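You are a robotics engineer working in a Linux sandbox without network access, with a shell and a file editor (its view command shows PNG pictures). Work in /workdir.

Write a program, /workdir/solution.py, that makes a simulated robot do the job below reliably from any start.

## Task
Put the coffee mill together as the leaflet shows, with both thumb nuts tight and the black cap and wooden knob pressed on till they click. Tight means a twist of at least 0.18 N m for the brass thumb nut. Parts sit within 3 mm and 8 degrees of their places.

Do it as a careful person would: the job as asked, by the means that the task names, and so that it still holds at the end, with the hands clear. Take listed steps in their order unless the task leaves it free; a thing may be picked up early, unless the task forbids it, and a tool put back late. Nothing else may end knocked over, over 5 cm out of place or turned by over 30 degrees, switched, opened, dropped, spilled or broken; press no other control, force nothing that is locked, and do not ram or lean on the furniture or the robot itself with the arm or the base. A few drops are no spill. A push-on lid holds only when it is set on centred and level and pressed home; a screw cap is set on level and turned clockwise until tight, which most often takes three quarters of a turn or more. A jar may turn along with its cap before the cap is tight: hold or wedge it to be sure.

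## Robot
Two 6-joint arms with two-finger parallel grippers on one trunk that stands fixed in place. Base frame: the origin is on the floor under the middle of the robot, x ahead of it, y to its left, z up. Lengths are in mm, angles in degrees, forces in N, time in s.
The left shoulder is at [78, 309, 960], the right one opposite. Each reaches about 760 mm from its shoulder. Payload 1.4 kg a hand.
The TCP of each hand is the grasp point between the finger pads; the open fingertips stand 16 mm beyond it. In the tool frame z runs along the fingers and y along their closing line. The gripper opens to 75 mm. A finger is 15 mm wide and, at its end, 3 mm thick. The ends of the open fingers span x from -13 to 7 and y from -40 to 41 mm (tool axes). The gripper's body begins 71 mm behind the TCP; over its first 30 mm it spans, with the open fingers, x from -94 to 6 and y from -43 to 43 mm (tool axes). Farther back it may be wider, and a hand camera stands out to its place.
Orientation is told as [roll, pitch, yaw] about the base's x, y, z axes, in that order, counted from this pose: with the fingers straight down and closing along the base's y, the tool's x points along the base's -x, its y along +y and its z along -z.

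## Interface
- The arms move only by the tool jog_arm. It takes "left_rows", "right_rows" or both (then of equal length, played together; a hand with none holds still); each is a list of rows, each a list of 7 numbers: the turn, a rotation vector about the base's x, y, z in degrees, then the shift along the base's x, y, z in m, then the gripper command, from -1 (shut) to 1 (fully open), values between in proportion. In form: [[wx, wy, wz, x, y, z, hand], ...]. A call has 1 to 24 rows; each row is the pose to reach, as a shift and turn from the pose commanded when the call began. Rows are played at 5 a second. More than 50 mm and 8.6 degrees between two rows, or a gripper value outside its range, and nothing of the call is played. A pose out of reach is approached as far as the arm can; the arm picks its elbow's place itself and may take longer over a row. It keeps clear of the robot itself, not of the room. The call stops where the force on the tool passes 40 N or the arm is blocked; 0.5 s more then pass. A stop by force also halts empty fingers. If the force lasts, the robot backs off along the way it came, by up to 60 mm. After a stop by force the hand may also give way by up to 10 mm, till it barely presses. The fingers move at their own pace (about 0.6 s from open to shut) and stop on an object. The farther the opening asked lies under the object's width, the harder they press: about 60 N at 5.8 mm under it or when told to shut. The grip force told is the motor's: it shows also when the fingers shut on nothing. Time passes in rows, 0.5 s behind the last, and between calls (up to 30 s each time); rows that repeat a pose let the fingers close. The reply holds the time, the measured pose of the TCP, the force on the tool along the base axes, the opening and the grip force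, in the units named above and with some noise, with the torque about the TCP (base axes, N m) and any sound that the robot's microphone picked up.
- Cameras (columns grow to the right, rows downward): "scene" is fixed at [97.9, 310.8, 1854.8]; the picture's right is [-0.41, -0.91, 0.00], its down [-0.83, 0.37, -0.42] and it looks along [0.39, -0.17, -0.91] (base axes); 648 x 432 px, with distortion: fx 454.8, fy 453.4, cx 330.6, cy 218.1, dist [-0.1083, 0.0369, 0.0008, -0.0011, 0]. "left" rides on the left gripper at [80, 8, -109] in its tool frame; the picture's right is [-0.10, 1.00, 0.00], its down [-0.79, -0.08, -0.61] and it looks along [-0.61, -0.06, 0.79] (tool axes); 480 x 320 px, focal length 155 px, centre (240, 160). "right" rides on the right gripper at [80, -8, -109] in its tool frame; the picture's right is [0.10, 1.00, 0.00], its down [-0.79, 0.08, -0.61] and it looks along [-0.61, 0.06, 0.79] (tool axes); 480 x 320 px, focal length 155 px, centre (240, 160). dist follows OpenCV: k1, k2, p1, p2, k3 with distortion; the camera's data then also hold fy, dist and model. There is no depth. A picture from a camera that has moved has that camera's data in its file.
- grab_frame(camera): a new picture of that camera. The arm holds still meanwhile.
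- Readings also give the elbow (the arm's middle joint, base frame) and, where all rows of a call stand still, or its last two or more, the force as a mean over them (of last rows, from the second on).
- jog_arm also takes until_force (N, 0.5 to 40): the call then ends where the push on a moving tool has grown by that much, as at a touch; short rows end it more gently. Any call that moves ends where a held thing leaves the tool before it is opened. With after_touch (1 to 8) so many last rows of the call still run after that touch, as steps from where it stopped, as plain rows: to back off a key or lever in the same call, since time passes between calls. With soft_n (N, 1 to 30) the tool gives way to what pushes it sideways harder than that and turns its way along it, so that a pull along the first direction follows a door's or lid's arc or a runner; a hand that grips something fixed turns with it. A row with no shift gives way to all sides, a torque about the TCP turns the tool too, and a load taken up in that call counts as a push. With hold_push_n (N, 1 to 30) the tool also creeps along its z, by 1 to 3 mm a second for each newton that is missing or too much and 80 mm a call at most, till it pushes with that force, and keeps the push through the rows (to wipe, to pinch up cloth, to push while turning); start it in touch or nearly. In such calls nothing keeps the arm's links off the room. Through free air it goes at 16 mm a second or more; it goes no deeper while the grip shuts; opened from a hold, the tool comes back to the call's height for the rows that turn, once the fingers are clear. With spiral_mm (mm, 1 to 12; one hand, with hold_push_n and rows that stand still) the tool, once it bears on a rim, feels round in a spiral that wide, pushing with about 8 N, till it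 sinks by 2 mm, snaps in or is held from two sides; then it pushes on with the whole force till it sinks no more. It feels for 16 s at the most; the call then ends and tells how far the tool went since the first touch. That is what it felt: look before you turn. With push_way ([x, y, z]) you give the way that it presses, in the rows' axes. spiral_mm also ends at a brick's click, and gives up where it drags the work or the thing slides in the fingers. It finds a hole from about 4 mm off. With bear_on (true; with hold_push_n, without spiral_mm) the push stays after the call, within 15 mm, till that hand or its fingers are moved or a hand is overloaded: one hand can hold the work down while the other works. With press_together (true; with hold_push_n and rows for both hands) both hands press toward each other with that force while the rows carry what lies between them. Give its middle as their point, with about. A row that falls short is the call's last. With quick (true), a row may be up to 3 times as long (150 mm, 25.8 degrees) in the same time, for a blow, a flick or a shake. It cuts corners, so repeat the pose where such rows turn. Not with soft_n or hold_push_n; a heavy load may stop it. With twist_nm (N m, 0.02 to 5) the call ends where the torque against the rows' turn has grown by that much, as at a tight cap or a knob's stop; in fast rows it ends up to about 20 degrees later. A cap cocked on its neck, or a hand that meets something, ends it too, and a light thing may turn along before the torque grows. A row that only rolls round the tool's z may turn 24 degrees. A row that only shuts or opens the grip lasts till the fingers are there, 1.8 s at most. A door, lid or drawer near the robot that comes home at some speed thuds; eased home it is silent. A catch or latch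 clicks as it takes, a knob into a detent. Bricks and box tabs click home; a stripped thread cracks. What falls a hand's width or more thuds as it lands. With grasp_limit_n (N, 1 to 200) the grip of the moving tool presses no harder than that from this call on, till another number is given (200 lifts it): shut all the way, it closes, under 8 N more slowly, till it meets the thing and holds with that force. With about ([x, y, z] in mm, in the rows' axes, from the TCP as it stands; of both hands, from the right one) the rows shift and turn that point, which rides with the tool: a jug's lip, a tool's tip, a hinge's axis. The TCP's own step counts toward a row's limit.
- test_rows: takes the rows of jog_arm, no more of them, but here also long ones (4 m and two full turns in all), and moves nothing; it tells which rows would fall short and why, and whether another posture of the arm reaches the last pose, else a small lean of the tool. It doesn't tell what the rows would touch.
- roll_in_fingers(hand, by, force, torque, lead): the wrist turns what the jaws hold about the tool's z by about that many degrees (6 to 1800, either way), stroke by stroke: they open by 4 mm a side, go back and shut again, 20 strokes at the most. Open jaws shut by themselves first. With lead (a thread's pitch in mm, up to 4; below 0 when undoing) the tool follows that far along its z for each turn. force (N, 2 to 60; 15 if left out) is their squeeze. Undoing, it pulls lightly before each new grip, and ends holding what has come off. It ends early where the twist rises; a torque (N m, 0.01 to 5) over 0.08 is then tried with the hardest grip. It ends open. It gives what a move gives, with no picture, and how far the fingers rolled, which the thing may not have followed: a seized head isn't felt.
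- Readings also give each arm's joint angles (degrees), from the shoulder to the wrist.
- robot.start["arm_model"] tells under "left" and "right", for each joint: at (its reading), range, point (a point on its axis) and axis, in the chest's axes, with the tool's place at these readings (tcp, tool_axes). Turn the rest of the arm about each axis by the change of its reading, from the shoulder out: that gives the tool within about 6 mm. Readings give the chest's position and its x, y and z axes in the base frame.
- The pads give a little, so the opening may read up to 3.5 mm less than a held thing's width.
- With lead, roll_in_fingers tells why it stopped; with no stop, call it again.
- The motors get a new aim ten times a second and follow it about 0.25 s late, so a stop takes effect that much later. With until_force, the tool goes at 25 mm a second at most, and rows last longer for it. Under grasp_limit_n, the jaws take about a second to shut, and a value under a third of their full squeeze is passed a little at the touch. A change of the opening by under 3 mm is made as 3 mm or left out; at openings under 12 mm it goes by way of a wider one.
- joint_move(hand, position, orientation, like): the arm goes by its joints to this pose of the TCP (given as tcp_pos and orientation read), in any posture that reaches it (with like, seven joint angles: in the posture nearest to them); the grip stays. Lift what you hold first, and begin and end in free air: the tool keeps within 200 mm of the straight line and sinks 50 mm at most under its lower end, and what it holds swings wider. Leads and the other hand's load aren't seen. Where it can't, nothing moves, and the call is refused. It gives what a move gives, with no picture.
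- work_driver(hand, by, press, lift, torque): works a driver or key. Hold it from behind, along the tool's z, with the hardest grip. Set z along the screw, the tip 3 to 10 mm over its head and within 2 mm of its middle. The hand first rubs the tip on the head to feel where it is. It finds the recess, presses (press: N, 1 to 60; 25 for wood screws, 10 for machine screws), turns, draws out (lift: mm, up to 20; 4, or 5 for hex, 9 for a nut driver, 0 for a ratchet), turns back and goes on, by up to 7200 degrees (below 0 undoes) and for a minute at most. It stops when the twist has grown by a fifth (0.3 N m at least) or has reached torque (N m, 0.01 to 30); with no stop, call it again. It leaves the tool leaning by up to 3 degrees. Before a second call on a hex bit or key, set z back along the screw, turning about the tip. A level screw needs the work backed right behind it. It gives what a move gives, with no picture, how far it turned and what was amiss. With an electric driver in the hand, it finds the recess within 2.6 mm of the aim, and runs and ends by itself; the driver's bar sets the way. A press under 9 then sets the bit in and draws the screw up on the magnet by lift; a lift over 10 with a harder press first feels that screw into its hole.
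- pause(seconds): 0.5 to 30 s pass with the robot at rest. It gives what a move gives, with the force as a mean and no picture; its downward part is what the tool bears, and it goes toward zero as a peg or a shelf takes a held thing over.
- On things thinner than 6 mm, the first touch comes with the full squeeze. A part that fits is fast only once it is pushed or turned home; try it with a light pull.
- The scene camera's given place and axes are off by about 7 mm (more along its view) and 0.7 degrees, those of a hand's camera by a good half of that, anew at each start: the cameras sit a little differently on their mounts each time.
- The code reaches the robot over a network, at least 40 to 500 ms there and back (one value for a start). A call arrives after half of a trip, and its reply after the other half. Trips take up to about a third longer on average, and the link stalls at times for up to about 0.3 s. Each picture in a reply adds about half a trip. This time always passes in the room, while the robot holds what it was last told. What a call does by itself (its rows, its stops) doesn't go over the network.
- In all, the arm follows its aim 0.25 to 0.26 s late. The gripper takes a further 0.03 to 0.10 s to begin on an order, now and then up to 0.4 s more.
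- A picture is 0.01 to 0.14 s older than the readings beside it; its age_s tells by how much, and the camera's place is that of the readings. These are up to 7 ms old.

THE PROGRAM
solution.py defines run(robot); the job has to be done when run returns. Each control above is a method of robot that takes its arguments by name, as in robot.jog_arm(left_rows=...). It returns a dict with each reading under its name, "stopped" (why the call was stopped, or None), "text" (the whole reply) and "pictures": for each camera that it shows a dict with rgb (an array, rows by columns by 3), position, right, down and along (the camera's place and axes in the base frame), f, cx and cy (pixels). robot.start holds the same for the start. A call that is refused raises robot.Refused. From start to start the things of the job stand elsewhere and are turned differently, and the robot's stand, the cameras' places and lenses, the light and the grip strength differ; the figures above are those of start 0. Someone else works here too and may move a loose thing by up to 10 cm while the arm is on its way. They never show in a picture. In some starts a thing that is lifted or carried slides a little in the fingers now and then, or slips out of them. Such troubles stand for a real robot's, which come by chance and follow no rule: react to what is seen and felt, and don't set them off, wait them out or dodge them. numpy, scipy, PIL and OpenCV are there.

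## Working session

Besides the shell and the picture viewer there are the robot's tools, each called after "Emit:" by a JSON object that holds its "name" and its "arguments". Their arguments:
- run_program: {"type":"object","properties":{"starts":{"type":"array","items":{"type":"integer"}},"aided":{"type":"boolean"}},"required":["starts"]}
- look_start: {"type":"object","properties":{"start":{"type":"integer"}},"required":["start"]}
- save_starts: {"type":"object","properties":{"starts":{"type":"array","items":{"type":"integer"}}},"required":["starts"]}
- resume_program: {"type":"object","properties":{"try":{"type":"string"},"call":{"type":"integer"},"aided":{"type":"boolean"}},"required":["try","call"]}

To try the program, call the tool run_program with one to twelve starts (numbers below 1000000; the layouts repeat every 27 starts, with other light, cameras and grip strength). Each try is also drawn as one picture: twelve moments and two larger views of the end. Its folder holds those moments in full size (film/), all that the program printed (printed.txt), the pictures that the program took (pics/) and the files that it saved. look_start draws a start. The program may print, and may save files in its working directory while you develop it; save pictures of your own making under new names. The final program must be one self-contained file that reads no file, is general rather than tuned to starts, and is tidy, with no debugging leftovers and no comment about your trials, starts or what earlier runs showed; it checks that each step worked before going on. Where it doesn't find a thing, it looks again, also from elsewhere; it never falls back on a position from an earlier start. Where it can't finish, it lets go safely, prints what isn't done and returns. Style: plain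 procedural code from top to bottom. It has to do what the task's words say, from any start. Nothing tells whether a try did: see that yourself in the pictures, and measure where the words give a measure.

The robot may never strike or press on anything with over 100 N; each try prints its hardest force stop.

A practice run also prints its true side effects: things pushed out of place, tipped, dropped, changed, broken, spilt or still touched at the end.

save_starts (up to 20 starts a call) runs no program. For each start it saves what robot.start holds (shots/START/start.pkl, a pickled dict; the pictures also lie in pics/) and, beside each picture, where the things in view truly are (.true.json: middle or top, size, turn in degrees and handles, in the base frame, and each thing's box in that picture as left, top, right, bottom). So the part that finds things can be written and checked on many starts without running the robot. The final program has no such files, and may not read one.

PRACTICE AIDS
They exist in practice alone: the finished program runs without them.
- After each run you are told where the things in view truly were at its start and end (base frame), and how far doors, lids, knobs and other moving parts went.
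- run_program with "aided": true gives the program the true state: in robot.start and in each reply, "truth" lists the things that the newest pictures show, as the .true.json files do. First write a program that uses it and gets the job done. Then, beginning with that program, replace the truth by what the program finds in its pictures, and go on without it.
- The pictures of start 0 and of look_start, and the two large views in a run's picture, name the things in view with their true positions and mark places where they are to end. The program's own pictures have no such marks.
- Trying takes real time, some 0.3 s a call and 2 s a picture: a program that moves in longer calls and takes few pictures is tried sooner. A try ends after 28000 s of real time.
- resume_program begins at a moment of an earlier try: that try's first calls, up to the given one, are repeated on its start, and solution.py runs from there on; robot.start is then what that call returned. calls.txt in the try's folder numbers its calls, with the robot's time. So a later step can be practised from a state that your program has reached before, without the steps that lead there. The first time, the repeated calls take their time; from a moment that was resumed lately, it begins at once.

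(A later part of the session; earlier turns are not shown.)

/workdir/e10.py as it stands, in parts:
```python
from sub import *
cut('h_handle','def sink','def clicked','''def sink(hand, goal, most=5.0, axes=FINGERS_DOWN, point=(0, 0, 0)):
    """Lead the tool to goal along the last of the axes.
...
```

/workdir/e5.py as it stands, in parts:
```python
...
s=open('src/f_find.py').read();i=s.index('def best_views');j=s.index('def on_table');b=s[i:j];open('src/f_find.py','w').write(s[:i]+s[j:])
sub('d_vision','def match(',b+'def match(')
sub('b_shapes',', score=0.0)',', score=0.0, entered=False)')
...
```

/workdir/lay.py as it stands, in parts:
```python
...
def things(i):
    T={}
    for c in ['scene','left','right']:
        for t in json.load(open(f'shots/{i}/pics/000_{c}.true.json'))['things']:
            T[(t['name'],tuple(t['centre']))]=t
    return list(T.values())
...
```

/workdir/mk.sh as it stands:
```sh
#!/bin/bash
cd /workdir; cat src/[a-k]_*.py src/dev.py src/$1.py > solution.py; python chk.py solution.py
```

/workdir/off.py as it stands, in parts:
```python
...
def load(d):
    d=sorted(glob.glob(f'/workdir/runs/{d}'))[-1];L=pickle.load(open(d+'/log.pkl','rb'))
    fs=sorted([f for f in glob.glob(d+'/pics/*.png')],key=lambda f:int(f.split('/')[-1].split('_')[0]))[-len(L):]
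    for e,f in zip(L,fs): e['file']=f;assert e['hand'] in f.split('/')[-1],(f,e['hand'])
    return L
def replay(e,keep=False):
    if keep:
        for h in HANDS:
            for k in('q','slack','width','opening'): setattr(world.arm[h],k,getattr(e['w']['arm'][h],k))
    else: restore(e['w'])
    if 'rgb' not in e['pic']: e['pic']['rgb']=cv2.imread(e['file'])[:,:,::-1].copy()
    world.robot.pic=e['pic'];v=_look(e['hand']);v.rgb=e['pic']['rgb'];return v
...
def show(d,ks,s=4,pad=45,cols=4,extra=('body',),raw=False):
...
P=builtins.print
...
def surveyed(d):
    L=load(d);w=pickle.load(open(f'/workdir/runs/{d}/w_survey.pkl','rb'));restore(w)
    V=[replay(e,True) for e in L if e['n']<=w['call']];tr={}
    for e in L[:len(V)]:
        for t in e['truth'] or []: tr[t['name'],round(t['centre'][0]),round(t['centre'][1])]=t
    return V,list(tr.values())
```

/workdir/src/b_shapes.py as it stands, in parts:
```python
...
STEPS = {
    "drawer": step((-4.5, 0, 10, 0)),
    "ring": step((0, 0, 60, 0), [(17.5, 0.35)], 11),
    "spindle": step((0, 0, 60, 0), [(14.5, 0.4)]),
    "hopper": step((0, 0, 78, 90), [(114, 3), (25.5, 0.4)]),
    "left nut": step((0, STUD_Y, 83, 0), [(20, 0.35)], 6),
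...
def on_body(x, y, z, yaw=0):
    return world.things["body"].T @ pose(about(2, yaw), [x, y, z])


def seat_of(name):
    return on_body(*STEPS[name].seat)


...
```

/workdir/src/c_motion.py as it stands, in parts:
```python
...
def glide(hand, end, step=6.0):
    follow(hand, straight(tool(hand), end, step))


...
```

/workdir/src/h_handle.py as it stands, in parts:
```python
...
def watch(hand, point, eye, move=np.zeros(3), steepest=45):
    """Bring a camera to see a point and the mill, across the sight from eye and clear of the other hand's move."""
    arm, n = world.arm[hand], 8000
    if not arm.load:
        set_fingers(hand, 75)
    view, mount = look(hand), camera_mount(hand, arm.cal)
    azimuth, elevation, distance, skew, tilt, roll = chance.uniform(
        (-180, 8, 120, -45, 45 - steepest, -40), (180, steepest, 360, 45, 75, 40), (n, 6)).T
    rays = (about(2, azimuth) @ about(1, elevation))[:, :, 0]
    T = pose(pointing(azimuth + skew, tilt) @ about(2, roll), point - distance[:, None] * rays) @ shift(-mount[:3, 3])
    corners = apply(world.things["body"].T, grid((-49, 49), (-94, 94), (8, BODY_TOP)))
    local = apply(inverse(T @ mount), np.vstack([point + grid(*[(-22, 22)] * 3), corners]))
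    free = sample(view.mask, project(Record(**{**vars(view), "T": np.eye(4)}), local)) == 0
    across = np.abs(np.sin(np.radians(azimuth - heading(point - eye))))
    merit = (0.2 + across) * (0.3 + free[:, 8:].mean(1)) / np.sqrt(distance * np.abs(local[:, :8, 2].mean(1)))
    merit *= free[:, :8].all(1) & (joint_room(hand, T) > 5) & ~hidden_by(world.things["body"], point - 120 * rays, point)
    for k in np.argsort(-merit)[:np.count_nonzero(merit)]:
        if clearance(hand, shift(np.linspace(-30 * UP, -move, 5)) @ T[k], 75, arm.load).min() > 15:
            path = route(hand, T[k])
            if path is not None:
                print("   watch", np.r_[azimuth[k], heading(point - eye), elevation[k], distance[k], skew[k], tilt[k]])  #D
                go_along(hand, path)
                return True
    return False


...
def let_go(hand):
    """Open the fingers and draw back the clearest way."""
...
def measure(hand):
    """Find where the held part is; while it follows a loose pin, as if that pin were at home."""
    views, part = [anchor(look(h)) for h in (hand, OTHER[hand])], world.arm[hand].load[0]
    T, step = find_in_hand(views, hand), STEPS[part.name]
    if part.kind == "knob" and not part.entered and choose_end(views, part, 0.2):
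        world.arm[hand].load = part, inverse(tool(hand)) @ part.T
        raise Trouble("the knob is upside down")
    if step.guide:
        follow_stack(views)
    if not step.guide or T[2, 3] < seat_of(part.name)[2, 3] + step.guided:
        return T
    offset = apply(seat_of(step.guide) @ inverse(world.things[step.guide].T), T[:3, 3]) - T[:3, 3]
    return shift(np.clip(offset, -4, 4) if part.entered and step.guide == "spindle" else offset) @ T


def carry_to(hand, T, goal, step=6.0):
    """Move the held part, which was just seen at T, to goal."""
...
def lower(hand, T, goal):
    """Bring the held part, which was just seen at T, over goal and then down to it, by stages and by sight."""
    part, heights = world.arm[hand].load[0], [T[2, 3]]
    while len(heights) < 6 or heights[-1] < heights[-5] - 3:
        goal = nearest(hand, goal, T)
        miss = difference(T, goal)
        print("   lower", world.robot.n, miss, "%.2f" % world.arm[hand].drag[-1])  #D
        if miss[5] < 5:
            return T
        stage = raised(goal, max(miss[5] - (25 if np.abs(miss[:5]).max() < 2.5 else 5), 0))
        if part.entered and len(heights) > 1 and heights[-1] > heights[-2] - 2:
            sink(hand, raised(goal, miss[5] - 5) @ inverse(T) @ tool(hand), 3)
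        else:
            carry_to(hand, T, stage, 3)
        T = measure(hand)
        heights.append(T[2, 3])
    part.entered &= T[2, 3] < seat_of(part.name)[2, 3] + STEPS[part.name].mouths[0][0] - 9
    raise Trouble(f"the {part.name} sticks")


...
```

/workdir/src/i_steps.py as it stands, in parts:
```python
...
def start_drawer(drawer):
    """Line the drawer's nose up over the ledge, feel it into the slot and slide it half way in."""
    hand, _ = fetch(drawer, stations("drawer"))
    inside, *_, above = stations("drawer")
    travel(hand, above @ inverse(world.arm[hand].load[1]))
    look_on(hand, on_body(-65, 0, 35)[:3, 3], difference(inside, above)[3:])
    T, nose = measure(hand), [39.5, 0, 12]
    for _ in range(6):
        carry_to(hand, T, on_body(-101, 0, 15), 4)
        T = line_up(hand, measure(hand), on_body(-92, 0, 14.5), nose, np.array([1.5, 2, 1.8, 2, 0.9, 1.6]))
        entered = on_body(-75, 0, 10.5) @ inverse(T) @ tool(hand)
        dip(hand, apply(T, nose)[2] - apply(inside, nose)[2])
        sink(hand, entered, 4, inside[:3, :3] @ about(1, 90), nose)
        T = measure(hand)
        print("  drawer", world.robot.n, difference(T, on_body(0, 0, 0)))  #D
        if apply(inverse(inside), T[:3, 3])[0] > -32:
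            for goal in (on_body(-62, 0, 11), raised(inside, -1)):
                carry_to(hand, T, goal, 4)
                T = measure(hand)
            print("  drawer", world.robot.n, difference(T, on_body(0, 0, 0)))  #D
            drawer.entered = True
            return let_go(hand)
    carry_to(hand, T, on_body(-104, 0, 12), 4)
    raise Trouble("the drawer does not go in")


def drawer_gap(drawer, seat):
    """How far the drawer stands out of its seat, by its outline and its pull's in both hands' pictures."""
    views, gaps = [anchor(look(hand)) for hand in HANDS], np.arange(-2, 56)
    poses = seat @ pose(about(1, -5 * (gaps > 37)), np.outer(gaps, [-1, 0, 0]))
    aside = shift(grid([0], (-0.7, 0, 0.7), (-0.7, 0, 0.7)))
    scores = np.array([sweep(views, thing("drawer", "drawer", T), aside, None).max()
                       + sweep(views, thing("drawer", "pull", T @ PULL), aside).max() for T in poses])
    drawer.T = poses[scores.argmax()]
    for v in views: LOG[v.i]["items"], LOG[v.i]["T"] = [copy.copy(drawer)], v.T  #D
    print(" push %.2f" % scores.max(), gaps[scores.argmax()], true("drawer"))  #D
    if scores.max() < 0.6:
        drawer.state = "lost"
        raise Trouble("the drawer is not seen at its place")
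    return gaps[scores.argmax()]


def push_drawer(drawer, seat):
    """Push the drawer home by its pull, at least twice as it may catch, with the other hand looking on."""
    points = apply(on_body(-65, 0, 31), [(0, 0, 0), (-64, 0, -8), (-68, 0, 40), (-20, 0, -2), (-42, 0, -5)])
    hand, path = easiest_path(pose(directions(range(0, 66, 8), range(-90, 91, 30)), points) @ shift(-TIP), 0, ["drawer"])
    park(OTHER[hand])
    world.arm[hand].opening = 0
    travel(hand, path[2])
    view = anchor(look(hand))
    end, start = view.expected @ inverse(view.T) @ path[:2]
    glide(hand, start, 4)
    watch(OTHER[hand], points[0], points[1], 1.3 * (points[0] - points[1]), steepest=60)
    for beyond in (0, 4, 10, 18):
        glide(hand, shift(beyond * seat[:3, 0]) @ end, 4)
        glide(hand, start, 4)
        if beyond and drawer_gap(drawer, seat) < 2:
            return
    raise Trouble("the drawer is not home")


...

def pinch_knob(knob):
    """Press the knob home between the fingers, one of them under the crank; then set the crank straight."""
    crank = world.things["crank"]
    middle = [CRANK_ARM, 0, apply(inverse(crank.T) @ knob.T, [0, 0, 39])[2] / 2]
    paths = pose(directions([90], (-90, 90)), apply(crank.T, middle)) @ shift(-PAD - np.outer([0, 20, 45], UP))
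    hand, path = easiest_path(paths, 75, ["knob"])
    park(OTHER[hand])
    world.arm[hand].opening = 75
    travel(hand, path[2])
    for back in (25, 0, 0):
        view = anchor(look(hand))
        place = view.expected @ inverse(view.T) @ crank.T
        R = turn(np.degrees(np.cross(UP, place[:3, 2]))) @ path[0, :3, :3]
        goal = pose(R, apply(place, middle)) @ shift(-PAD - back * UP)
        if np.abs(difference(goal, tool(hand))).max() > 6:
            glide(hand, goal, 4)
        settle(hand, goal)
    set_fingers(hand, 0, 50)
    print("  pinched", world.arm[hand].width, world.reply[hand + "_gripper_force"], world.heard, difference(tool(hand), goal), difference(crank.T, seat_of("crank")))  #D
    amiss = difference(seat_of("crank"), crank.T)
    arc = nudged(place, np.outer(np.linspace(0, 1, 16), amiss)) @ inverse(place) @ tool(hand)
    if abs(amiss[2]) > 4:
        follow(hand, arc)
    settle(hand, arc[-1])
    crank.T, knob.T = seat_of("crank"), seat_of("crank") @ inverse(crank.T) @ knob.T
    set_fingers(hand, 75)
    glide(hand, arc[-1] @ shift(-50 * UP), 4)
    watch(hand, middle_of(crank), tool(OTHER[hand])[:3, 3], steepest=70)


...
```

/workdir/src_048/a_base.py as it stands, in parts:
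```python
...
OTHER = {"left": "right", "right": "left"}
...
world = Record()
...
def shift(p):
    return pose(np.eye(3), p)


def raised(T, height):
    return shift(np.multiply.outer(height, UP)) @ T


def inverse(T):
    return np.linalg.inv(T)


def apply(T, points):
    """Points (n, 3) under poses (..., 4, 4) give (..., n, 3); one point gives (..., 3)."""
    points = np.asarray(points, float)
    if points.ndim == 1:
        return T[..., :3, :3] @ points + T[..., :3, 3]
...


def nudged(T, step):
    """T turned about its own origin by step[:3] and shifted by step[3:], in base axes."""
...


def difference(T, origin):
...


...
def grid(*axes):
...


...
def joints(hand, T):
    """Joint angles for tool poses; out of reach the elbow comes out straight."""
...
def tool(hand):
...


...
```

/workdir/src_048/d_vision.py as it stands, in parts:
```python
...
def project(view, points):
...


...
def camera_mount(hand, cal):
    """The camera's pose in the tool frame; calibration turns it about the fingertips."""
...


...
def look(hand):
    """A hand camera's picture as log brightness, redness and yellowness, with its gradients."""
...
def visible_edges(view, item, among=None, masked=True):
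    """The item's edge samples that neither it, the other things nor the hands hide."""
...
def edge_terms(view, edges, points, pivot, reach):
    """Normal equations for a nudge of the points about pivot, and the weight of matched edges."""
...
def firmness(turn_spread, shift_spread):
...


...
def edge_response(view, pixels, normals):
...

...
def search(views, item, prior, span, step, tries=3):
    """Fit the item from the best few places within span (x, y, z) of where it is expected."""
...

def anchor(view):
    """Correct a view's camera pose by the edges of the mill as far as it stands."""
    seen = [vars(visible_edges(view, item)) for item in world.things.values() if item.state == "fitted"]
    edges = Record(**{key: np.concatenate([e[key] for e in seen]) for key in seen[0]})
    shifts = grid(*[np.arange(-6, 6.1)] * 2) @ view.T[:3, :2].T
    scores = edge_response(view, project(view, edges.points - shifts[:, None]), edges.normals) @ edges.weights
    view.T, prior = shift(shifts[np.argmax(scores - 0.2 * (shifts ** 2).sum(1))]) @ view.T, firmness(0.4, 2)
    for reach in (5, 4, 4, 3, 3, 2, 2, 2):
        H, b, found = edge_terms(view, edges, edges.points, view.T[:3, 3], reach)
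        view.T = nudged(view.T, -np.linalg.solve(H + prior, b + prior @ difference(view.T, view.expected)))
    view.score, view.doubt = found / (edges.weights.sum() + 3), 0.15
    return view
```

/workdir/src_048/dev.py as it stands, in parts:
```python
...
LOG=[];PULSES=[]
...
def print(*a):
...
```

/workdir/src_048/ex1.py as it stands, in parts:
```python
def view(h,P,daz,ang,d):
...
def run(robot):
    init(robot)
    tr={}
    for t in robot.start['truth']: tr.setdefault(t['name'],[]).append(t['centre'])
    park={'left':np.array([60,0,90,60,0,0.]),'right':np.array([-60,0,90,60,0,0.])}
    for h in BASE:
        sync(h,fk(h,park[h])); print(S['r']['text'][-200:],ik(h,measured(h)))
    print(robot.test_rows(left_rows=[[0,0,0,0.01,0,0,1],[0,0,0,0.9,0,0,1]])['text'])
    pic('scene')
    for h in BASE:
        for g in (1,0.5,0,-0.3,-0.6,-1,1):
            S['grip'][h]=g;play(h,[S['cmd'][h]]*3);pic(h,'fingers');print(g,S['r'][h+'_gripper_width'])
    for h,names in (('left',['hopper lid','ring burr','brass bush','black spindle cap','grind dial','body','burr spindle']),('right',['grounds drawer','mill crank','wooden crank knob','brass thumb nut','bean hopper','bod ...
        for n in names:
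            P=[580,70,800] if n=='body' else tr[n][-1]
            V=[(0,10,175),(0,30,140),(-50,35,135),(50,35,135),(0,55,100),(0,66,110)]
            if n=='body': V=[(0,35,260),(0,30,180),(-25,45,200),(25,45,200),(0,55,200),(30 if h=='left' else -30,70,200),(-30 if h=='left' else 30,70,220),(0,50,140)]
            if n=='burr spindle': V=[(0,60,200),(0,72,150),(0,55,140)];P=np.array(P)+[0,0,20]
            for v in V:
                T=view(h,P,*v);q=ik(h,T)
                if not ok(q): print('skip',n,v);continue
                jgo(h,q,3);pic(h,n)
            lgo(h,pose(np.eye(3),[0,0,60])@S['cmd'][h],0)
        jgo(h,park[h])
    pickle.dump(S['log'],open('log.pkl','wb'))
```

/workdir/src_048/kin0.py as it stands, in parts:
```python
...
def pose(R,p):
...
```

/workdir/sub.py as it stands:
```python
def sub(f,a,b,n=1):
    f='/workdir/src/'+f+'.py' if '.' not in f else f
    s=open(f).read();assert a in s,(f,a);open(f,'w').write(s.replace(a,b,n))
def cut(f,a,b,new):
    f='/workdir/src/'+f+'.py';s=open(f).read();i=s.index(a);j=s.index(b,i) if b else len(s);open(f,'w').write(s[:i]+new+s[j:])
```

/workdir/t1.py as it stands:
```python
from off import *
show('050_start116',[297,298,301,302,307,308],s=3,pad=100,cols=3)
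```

```bash
cd /workdir && cp -r src src_050 && cat > t5.py <<'E'
from off import *
def anchor2(view):
    seen = [vars(visible_edges(view, item)) for item in world.things.values() if item.state == "fitted"]
    edges = Record(**{key: np.concatenate([e[key] for e in seen]) for key in seen[0]})
    few = slice(None, None, len(edges.points) // 250 + 1)
    shifts = grid(np.arange(-21, 22, 1.5), np.arange(-21, 22, 1.5), np.arange(-16, 17, 4)) @ view.T[:3, :3].T
    scores = edge_response(view, project(view, edges.points[few] - shifts[:, None]), edges.normals[few]) @ edges.weights[few]
    out=[]
    for _ in range(3):
        best=shifts[scores.argmax()];scores[np.linalg.norm(shifts-best,axis=1)<5]=-1
        v=Record(**vars(view));v.T=shift(best)@view.T;prior=firmness(1,8)
        for reach in (5, 4, 4, 3, 3, 2, 2, 2):
            H, b, found = edge_terms(v, edges, edges.points, v.T[:3, 3], reach)
            v.T = nudged(v.T, -np.linalg.solve(H + prior, b + prior @ difference(v.T, v.expected)))
        v.score=found / (edges.weights.sum() + 3);v.n=edges.weights.sum();out.append(v)
    return max(out,key=lambda v:v.score)
R=[]
for d in sys.argv[2:]:
    L=load(d);last={'left':np.zeros(6),'right':np.zeros(6)}
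    for k,e in enumerate(L):
        if e['by'][-1] not in ('measure','drawer_gap','<genexpr>','inspect','press','pinch_knob','tighten','push_drawer'): continue
        q=e['w']['arm'][e['hand']].q
        if np.abs(q-last[e['hand']]).max()<3: continue
        last[e['hand']]=q
        v=replay(e);t=time.time();w=anchor2(v);t=time.time()-t;anchor(v)
        ld=world.arm[v.hand].load
        R.append((d,k,v.hand,e['by'][-1],ld and ld[0].name,v.q,w.n,v.score,w.score,difference(v.T,v.expected),difference(w.T,v.expected),t))
pickle.dump(R,open(sys.argv[1],'wb'))
E
time (python t5.py v/an1.pkl $(cd runs; ls -d 049_*) & python t5.py v/an2.pkl $(cd runs; ls -d 050_*); wait)
cat > t6.py <<'E'
from off import *
R=pickle.load(open('v/an1.pkl','rb'))+pickle.load(open('v/an2.pkl','rb'))
P(len(R),np.mean([r[-1] for r in R]),np.percentile([r[7] for r in R],[1,5,25,50,75]))
for r in R:
    if r[8]>r[7]+0.025 or r[7]<0.33: P(r[0][9:],r[1],r[2][0],r[3][:6],r[4],r[5][:3].round(),'%d %.2f %.2f'%r[6:9],r[9][3:].round(),r[10].round(1))
E
python t6.py | sed 's/  */ /g;s/\[ /[/g;s/\. / /g;s/\.\]/]/g'
```

```text
2170 0.21408804891296246 [0.34 0.41 0.48 0.53 0.58]
100 99 l measur hopper [-2 30 68] 70 0.56 0.58 [-1 0 -1] [-0.1 -0.6 0.3 -2.4 0.7 -1.9]
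100 103 l measur hopper [-2 29 73] 74 0.52 0.56 [-1 -1 -1] [-0.2 -0.6 0.3 -2.6 0.2 -2.7]
100 111 l measur hopper [-2 30 76] 99 0.54 0.57 [-2 -1 -2] [-0.1 -0.7 0.2 -2.5 -0.4 -2.5]
103 377 r measur cap [42 36 74] 562 0.42 0.46 [2 0 -1] [0.3 -0.3 0.3 0.1 -1.6 -1.2]
104 521 r measur knob [23 33 125] 528 0.44 0.47 [2 -1 -1] [0.4 -0.3 -0.1 -0.1 -1.5 -2.2]
105 104 l measur hopper [-0 39 54] 0 0.00 0.00 [0 0 0] [0 0 0 0 0 0]
105 108 l measur hopper [-0 38 62] 0 0.00 0.00 [0 0 0] [0 0 0 0 0 0]
105 110 l measur hopper [-0 38 69] 27 0.60 0.69 [0 0 -1] [0.1 0.1 -0.9 -0.3 0 -8.8]
105 258 r measur None [36 59 26] 858 0.32 0.52 [-3 2 -3] [0 0.5 0.3 -7.8 2.5 -1.4]
105 499 l measur knob [-24 21 130] 248 0.48 0.53 [2 2 -0] [-0.1 -0.4 0.7 3.5 -0.6 -0.3]
105 501 l measur knob [-25 22 133] 323 0.52 0.59 [2 0 0] [-0.2 -0.3 1 3.3 -0.6 -0.3]
105 503 l measur knob [-25 25 134] 384 0.46 0.53 [2 -0 -0] [-0.2 0.4 0.9 2.3 -1.1 1 ]
105 511 l measur knob [-25 28 133] 442 0.39 0.43 [-1 -3 -0] [-0.1 0.5 0 1 -2 1 ]
105 515 l measur knob [-25 31 134] 478 0.42 0.50 [3 -1 -0] [0.4 -0 0.2 3.5 -0.6 0.7]
106 456 r <genex None [50 47 58] 710 0.31 0.32 [3 -1 2] [0.9 -0.1 0.1 2.8 -2.4 -1.1]
107 145 r measur hopper [25 45 55] 80 0.51 0.55 [-0 -0 -1] [0.8 -0.8 0.4 -1.4 -1.9 -3.3]
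107 147 r measur hopper [25 44 59] 75 0.49 0.55 [-1 2 1] [-0.1 -1.1 0.1 -2.7 4.4 -1.7]
107 450 l measur knob [-45 36 98] 337 0.45 0.49 [1 -1 -0] [-0.2 1.1 -1.2 2.6 1.4 1.2]
109 171 r measur drawer [54 33 113] 241 0.65 0.68 [0 -2 -2] [0.2 -1.2 0.5 0.3 -4.3 -4.5]
111 100 l measur hopper [-13 15 88] 0 0.00 0.00 [0 0 0] [0 0 0 0 0 0]
111 102 l measur hopper [-13 12 93] 21 0.74 0.78 [-3 0 -0] [0.1 0.3 0.1 -4.7 0.7 -0.5]
111 106 l measur hopper [-13 13 97] 26 0.57 0.78 [0 0 -0] [0.2 0.4 0 -8.1 1.1 -0.9]
111 108 l measur hopper [-13 14 102] 31 0.61 0.77 [0 0 -0] [0.9 0.4 -0.5 -9.6 6.8 -10.1]
112 240 r measur right nut [35 70 22] 837 0.34 0.52 [3 1 -4] [-0.2 0.8 0.6 5.3 6.2 -5.9]
113 223 r measur hopper [31 41 81] 426 0.33 0.34 [2 -1 -1] [0 -0.5 0.1 0.8 -1.4 -2 ]
113 228 r <genex None [30 35 84] 388 0.32 0.32 [2 -0 -1] [0.2 0.3 0 2.1 -0.2 -0.6]
114 414 r measur cap [33 47 44] 632 0.52 0.55 [2 0 -0] [0.3 0.1 0.1 0.8 -1 0 ]
116 170 r measur None [16 65 26] 572 0.18 0.43 [-0 3 -2] [-0.2 0.2 -1.3 -12.5 -9.2 -0.4]
116 187 l measur ring [-28 52 75] 690 0.35 0.39 [3 3 -0] [-0.4 -0.6 -0.5 3.6 1.7 -0.7]
116 250 r measur None [17 64 33] 602 0.34 0.48 [-6 -8 0] [-0.1 0.2 -1.2 -11 -7.8 0.5]
116 291 r measur hopper [27 57 25] 127 0.23 0.48 [1 2 -2] [-0 0.8 -0.4 -6 -10.9 -3.5]
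116 293 r measur hopper [26 51 38] 164 0.28 0.53 [-2 -1 -2] [-0.1 0.2 -0.8 -7.5 -8 -2.3]
116 295 r measur hopper [27 56 30] 150 0.23 0.55 [-2 1 -1] [0 0.5 -0.7 -5.7 -12.3 -3.3]
116 311 r measur hopper [26 54 33] 167 0.28 0.51 [-3 1 -1] [-0.3 0 -0.8 -8 -11.6 -1.5]
116 313 r measur hopper [26 58 25] 182 0.23 0.49 [-4 1 -1] [-0.2 0.3 -1.3 -11.2 -12.4 -1.7]
116 317 r measur hopper [26 54 37] 214 0.29 0.54 [-5 2 0] [-0.4 0.1 -1 -7.9 -9.7 -1.1]
116 321 r measur hopper [26 53 42] 199 0.34 0.53 [-2 -1 -2] [0.4 0 -1 -6.6 -9.2 -4.3]
116 325 r measur hopper [27 56 37] 155 0.45 0.51 [-4 -3 -3] [-0.1 -0.3 -0.6 -7 -10.1 -1.1]
116 327 r measur hopper [27 67 16] 178 0.25 0.49 [0 1 1] [0.1 -0.1 -1 -13.4 -12.9 -3.5]
116 336 r <genex None [26 58 26] 204 0.20 0.25 [3 -0 1] [1.1 -0.8 0.8 -5.2 15.1 17.1]
117 247 r measur None [20 59 34] 1234 0.28 0.44 [-7 3 -3] [0.3 0.4 0.2 -7 0.1 -0.3]
118 391 r measur knob [45 45 62] 151 0.51 0.54 [2 -1 1] [0.1 0.4 0.1 3.2 -1.6 1.8]
119 379 r measur knob [34 29 123] 466 0.49 0.51 [-2 -0 -1] [0.3 -0.1 -1.5 -4.6 2.2 -1.7]
119 381 r measur knob [34 32 124] 482 0.50 0.54 [-2 0 -2] [0.6 -0.1 -2 -4.7 2.9 -2.2]
120 113 r measur hopper [27 39 64] 59 0.52 0.61 [1 3 1] [0.2 -0.7 0.1 -4.9 -2.4 7.6]
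120 372 l measur knob [-46 32 109] 260 0.34 0.52 [1 -1 1] [-1.1 -0.7 0.8 4 -1.4 0.4]
121 147 r measur drawer [46 68 40] 444 0.29 0.43 [2 -1 -1] [0 -0 0.9 2.4 5.2 -4.5]
121 312 r tighte None [25 64 46] 430 0.38 0.45 [1 6 -3] [-0.2 0.1 0.2 1.5 6.9 -3.8]
123 111 l measur hopper [-2 30 66] 0 0.00 0.00 [0 0 0] [0 0 0 0 0 0]
123 115 l measur hopper [-2 30 72] 0 0.00 0.00 [0 0 0] [0 0 0 0 0 0]
123 117 l measur hopper [-3 30 75] 24 0.76 0.82 [-0 -0 0] [0.1 0.1 0.7 -1 -0.2 0.2]
123 121 l measur hopper [-3 29 79] 46 0.58 0.66 [1 0 -0] [0.5 0 0.7 -8.3 2.7 5.5]
123 239 r <genex None [-25 -5 106] 0 0.00 0.00 [0 0 0] [0 0 0 0 0 0]
123 359 r measur knob [41 36 111] 407 0.50 0.53 [0 -0 -1] [0.1 -0.1 -1.3 -1.6 1.6 -1.4]
123 380 r <genex None [50 61 31] 612 0.48 0.52 [1 -1 4] [0.8 -0.1 0.2 1 -1 -2.1]
real	5m20.140s
user	9m42.357s
sys	0m37.188s
```

```bash
cd /workdir && cat > e1.py <<'E'
from sub import *
cut('d_vision','def anchor(view):',None,'''def align(view, edges, offset, prior):
    """The share of the edges that are found once the camera is fitted to them from an offset, and its pose."""
    moved = Record(**{**vars(view), "T": shift(offset) @ view.expected})
    for reach in (5, 4, 4, 3, 3, 2, 2, 2):
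        H, b, found = edge_terms(moved, edges, edges.points, moved.T[:3, 3], reach)
        moved.T = nudged(moved.T, -np.linalg.solve(H + prior, b + prior @ difference(moved.T, view.expected)))
    return found / (edges.weights.sum() + 3), moved.T


def anchor(view):
    """Correct a view's camera pose by the edges of the mill as far as it stands."""
    seen = [vars(visible_edges(view, item)) for item in world.things.values() if item.state == "fitted"]
    edges = Record(**{key: np.concatenate([e[key] for e in seen]) for key in seen[0]})

    def meeting(shifts, every=1):
        pixels = project(view, edges.points[::every] - shifts[:, None])
        return edge_response(view, pixels, edges.normals[::every]) @ edges.weights[::every]

    near = grid(*[np.arange(-6, 7)] * 2) @ view.T[:3, :2].T
    score, T = align(view, edges, near[np.argmax(meeting(near) - 0.2 * (near ** 2).sum(1))], firmness(0.4, 2))
    plenty = edges.weights.sum() > 100
    if plenty and score < 0.47:  # A stretched arm may be much farther from where it is read.
        far = grid(*[np.arange(-21, 22, 1.5)] * 2, np.arange(-16, 17, 4)) @ view.T[:3, :3].T
        scores, needed = meeting(far, len(edges.points) // 250 + 1), max(score + 0.04, 0.35)
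        for _ in range(3):
            offset = far[scores.argmax()]
            scores[np.linalg.norm(far - offset, axis=1) < 5] = -1
            if (result := align(view, edges, offset, firmness(1, 8)))[0] > max(score, needed):
                score, T = result
    view.T, view.score, view.sure, view.doubt = T, score, plenty and score > 0.33, 0.15
    return view


''')
sub('h_handle','''    views, part = [anchor(look(h)) for h in (hand, OTHER[hand])], world.arm[hand].load[0]
''','''    views, (part, held) = [anchor(look(h)) for h in (hand, OTHER[hand])], world.arm[hand].load
    if views[1].sure and not views[0].sure:  # Where the part hides the mill from its holder, the other view counts.
        part.T = before = views[0].T @ inverse(camera_mount(hand, world.arm[hand].cal)) @ held
        if search(views[1:], seen := Record(**vars(part)), firmness(0.3, 3), (15, 15, 6), 3) > 0.3:
            views[0].T = shift(difference(seen.T, before)[3:]) @ views[0].T
        print("   blind %.2f" % seen.score, difference(seen.T, before))  #D
''')
sub('h_handle','''    merit *= free[:, :8].all(1) &''','''    merit *= np.minimum(joints(hand, T)[:, 2] / 55, 1)
    merit *= free[:, :8].all(1) &''')
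sub('h_handle','''    part.entered &= T[2, 3] < seat_of(part.name)[2, 3] + STEPS[part.name].mouths[0][0] - 9
''','''    depth = seat_of(part.name)[2, 3] + STEPS[part.name].mouths[0][0] - T[2, 3]
    part.entered &= depth > (92 if part.kind == "hopper" else 9)  # The spindle may have passed beside the hopper's hub.
    if not part.entered:
        glide(hand, raised(tool(hand), max(depth - 9, 0)), 4)
''')
E
python e1.py; cat > t5.py <<'E'
from off import *
import off
def run(d,ks=None,blind=False):
    L=load(d);w=pickle.load(open(f'runs/{d}/w_survey.pkl','rb'));B=w['things']['body'].T
    ring=[t for e in L for t in e['truth'] or [] if 'ring burr' in t['name'] and e['w']['things'].get('ring') and e['w']['things']['ring'].state=='fitted'][0]
    n=0
    for k,e in enumerate(L[:-1]):
        ld=e['w']['arm'][e['hand']].load
        if e['by'][-1]=='measure' and ld and ld[0].name=='hopper' and n<5:
            n+=1
            res=[]
            for mode in (0,1):
                V={x['hand']:replay(x) for x in (L[k+1],e)}
                for v in V.values(): v.i=0
                LOG[:]=[{}];off.look=lambda h:V[h];off.print=lambda *a:None
                def an(v):
                    anchor(v)
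                    if blind and v.hand==e['hand']: v.T,v.sure=v.expected,False
                    v.s=v.sure;v.sure=v.sure or not mode;return v
                off.anchor=an
                T=off.measure(e['hand'])
                t=[t for t in e['truth'] if 'hopper' in t['name']][0]
                res.append((apply(T,[0,0,23])-B[:3,3]-(np.array(t['centre'])-[*ring['centre'][:2],740])).round(1));res.append(round(world.things['hopper'].score,2))
            P(d,k,V[e['hand']].s,*res)
for d in ('049_start105','049_start111','050_start123','050_start120','050_start116'): run(d)
run('050_start116',blind=True)
E
python t5.py
```

```text
049_start105 104 False [ 1.8  0.3 -0.8] 0.63 [ 0.5 -0.6 -0.6] 0.62
049_start105 106 False [ 1.7  0.1 -0.6] 0.61 [ 1.3 -0.5 -0.1] 0.61
049_start105 108 False [ 0.9 -0.  -0.9] 0.62 [ 0.8 -0.4 -0.6] 0.63
049_start105 110 False [ 0.1  0.4 -0.7] 0.56 [ 1.  -0.4 -0.1] 0.59
049_start105 112 False [ 0.3  0.2 -0. ] 0.67 [ 1.   0.7 -0.6] 0.66
049_start111 100 False [-0.6 -0.9  0.3] 0.55 [-1.5  0.3 -0.2] 0.62
049_start111 102 False [-3.5  0.5 -0.1] 0.6 [-1.2  0.5  0.2] 0.59
049_start111 104 False [-0.2  1.   0. ] 0.6 [-0.3  1.1  0. ] 0.6
049_start111 106 False [ 0.6  0.8 -0. ] 0.6 [0.3 0.5 0. ] 0.6
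049_start111 108 False [0.3 1.2 0.1] 0.61 [0.5 1.2 0.1] 0.61
050_start123 111 False [ 0.6 -1.3 -0.4] 0.58 [-1.8 -2.4 -0.9] 0.59
050_start123 113 False [-0.1 -1.8 -0.1] 0.6 [-0.7 -1.6 -0.3] 0.61
050_start123 115 False [-0.2 -1.   0.2] 0.6 [-0.  -0.5  0.1] 0.61
050_start123 117 False [ 0.7 -0.5 -0.3] 0.62 [ 0.9 -0.  -0.4] 0.62
050_start123 119 False [-1.6  0.4 -0.1] 0.64 [ 0.5  0.1 -0.1] 0.64
050_start120 101 False [ 1.2  0.2 -0.6] 0.66 [ 1.6 -0.1 -0.7] 0.67
050_start120 103 False [ 1.3  0.1 -1. ] 0.71 [ 1.8  0.4 -0.7] 0.71
050_start120 105 False [ 0.9 -0.8 -0.1] 0.7 [ 1.3 -0.6  0.1] 0.71
050_start120 107 False [ 1.4 -0.1 -0.3] 0.64 [ 2.  -0.3 -0.3] 0.64
050_start120 109 False [1.4 0.1 0. ] 0.73 [ 1.8 -0.2 -0.1] 0.73
050_start116 291 True [ 2.6 -0.  -0.9] 0.59 [ 2.6 -0.  -0.9] 0.59
050_start116 293 True [ 0.7  1.  -0.2] 0.59 [ 0.7  1.  -0.2] 0.59
050_start116 295 True [ 1.9  0.  -1.1] 0.59 [ 1.9  0.  -1.1] 0.59
050_start116 297 True [0.3 0.3 1.2] 0.49 [0.3 0.3 1.2] 0.49
050_start116 299 True [1.  0.8 1.8] 0.47 [1.  0.8 1.8] 0.47
050_start116 291 False [ 9.4 13.2  2.2] 0.44 [ 3.1  0.3 -0.3] 0.59
050_start116 293 False [6.4 9.5 2.6] 0.43 [ 2.7  0.5 -0.3] 0.58
050_start116 295 False [ 6.5 13.2  2.4] 0.43 [ 2.4  0.3 -0.6] 0.59
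050_start116 297 False [ 7.3 13.5  1.7] 0.42 [ 3.2  1.1 -1.1] 0.59
050_start116 299 False [ 8.  14.   2.4] 0.42 [ 3.1  1.3 -0.5] 0.59
```

```bash
cd /workdir && grep -n " drawer [0-9]\| line \|TROUBLE" runs/050_start116/out.txt | sed 's/  */ /g' | head -30 | cut -c1-150; cat > t1.py <<'E'
from off import *
show('050_start116',[38,39,40,41],s=4,pad=90,cols=2)
E
python t1.py; for d in runs/049* runs/050*; do echo $(basename $d) $(grep "plan drawer.*True" $d/out.txt | awk '{print $3,$9}' | tr '\n' ' ') $(grep -c "^  drawer" $d/out.txt); done
```

```text
2:lid 1.08 hopper 0.96 drawer 0.62 crank 0.90 dial 1.05 ring 0.83 knob 0.73 spindle 0.87 cap 0.90 left nu 1.12 right n 1.13 bush 0.82
23: line 116 [-0.06 0.52 0.66 6.72 0.35 -3.79]
25: line 120 [-0.89 1.3 0.02 0.85 0.14 1.14]
44: drawer 140 [ 2.5 -0.12 3.43 -81.43 27.78 11.93]
46: line 143 [ 0.79 0.91 0.78 4.02 5.44 -0.43]
48: line 148 [ 0.15 -0.2 0.15 0.93 -0.32 -1.33]
103: drawer 204 [ -0.12 -0.03 1.45 -82.97 12.67 10.43]
105: line 207 [ 0.74 -0.04 0.46 6.61 4.29 1.46]
107: line 212 [-0.06 1.18 0.25 0.7 0.13 -1.36]
117: drawer 223 [ -0.32 0.02 1.33 -83.09 12.32 10.66]
119: line 226 [0.92 0.44 0.55 5.74 3.91 0.8 ]
121: line 238 [-0.11 1.19 0.64 0.93 -0.58 -1.62]
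123: line 250 [ 0.18 0.97 0.37 2.1 0.42 -0.81]
125: line 262 [ 0.34 1.27 -0.01 0.86 0.28 -1.37]
141: drawer 279 [ -0.4 0.16 1.61 -83.19 12.29 10.29]
143: line 282 [0.27 0.47 0.47 6.57 4.29 1.32]
145: line 294 [-0.57 1.65 0.11 0.94 -0.53 -1.52]
159: drawer 309 [ 1.99 -0.06 2.6 -82.06 22.19 13.1 ]
161: line 312 [0.74 0.37 0.44 6.79 3.95 0.67]
163: line 324 [-0.12 1.64 0.17 1. -0. -2.34]
165: line 336 [-0.25 1.22 0.32 1.91 -0.47 -2.03]
167: line 348 [-0.19 1.27 0.64 1.93 0.09 -1.92]
178: drawer 371 [ -0.14 -0. 1.71 -82.66 13.63 10.27]
180: TROUBLE at 372 ['install', 'start_drawer'] [[([509.0, 30.0, 771.0], -93.0, 1, 10.0)]]
193: line 402 [ 0.44 0.7 0.92 9.52 -1.77 -0.03]
195: line 405 [ 0.1 -0.08 -0.01 1.15 -1.72 0.41]
197: line 408 [ 0.69 0.39 0.39 -0.44 0.81 0.16]
229: drawer 441 [ 0.33 -0.12 2.38 -82.37 17.17 9.69]
231: line 444 [ 0.67 0.58 0.86 4.46 5.22 -0.79]
233: line 448 [ 0.05 -0.13 0.01 0.56 -1.03 -1.52]
049_start100 right 54 2
049_start101 right 10 2
049_start102 right 10 5
049_start103 right 54 2
049_start104 right 10 2
049_start105 left 54 2
049_start106 right 10 2
049_start107 right 10 6
049_start108 right 54 3
049_start109 right 54 5
049_start110 right 54 2
049_start111 right 10 2
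050_start112 left 10 left 10 2
050_start113 right 54 2
050_start114 left 10 2
050_start115 left 10 2
050_start116 right 10 right 10 left 54 14
050_start117 right 10 2
050_start118 right 10 2
050_start119 right 54 2
050_start120 right 54 2
050_start121 right 10 3
050_start122 right 54 4
050_start123 right 10 2
```

View /workdir/v/a.png

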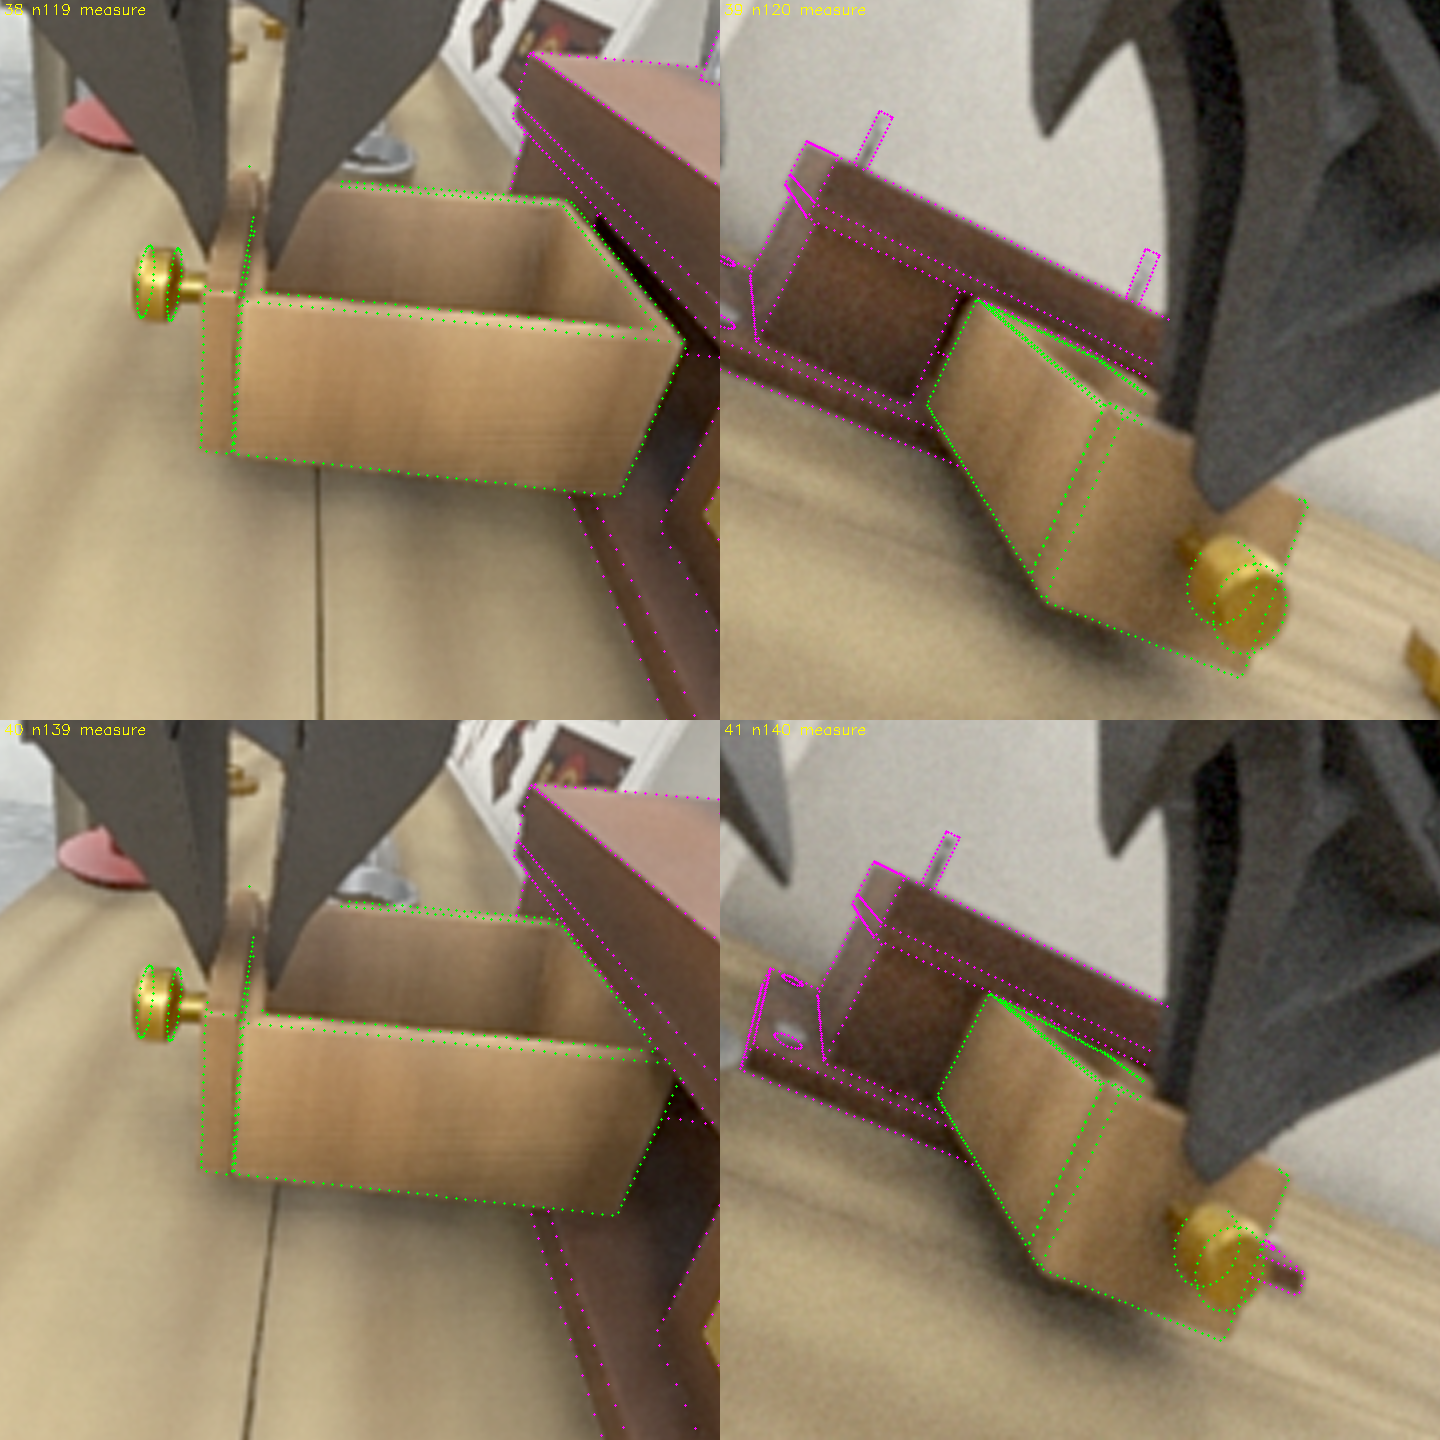

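```bash
cd /workdir && cat > e1.py <<'E'
from sub import *
sub('i_steps','''    T, nose = measure(hand), [39.5, 0, 12]
''','''    T, nose, aside = measure(hand), [39.5, 0, 12], 0
''')
sub('i_steps','on_body(-75, 0, 10.5)','on_body(-75, aside, 10.5)')
sub('i_steps','''            return let_go(hand)
    carry_to(hand, T, on_body(-104''','''            return let_go(hand)
        aside = 0.7 * (aside - np.clip(apply(inverse(inside) @ T, nose)[1], -3, 3))
    carry_to(hand, T, on_body(-104''')
E
python e1.py; ./mk.sh ex3
```

```text
undefined set() unused set() lines 2342
```

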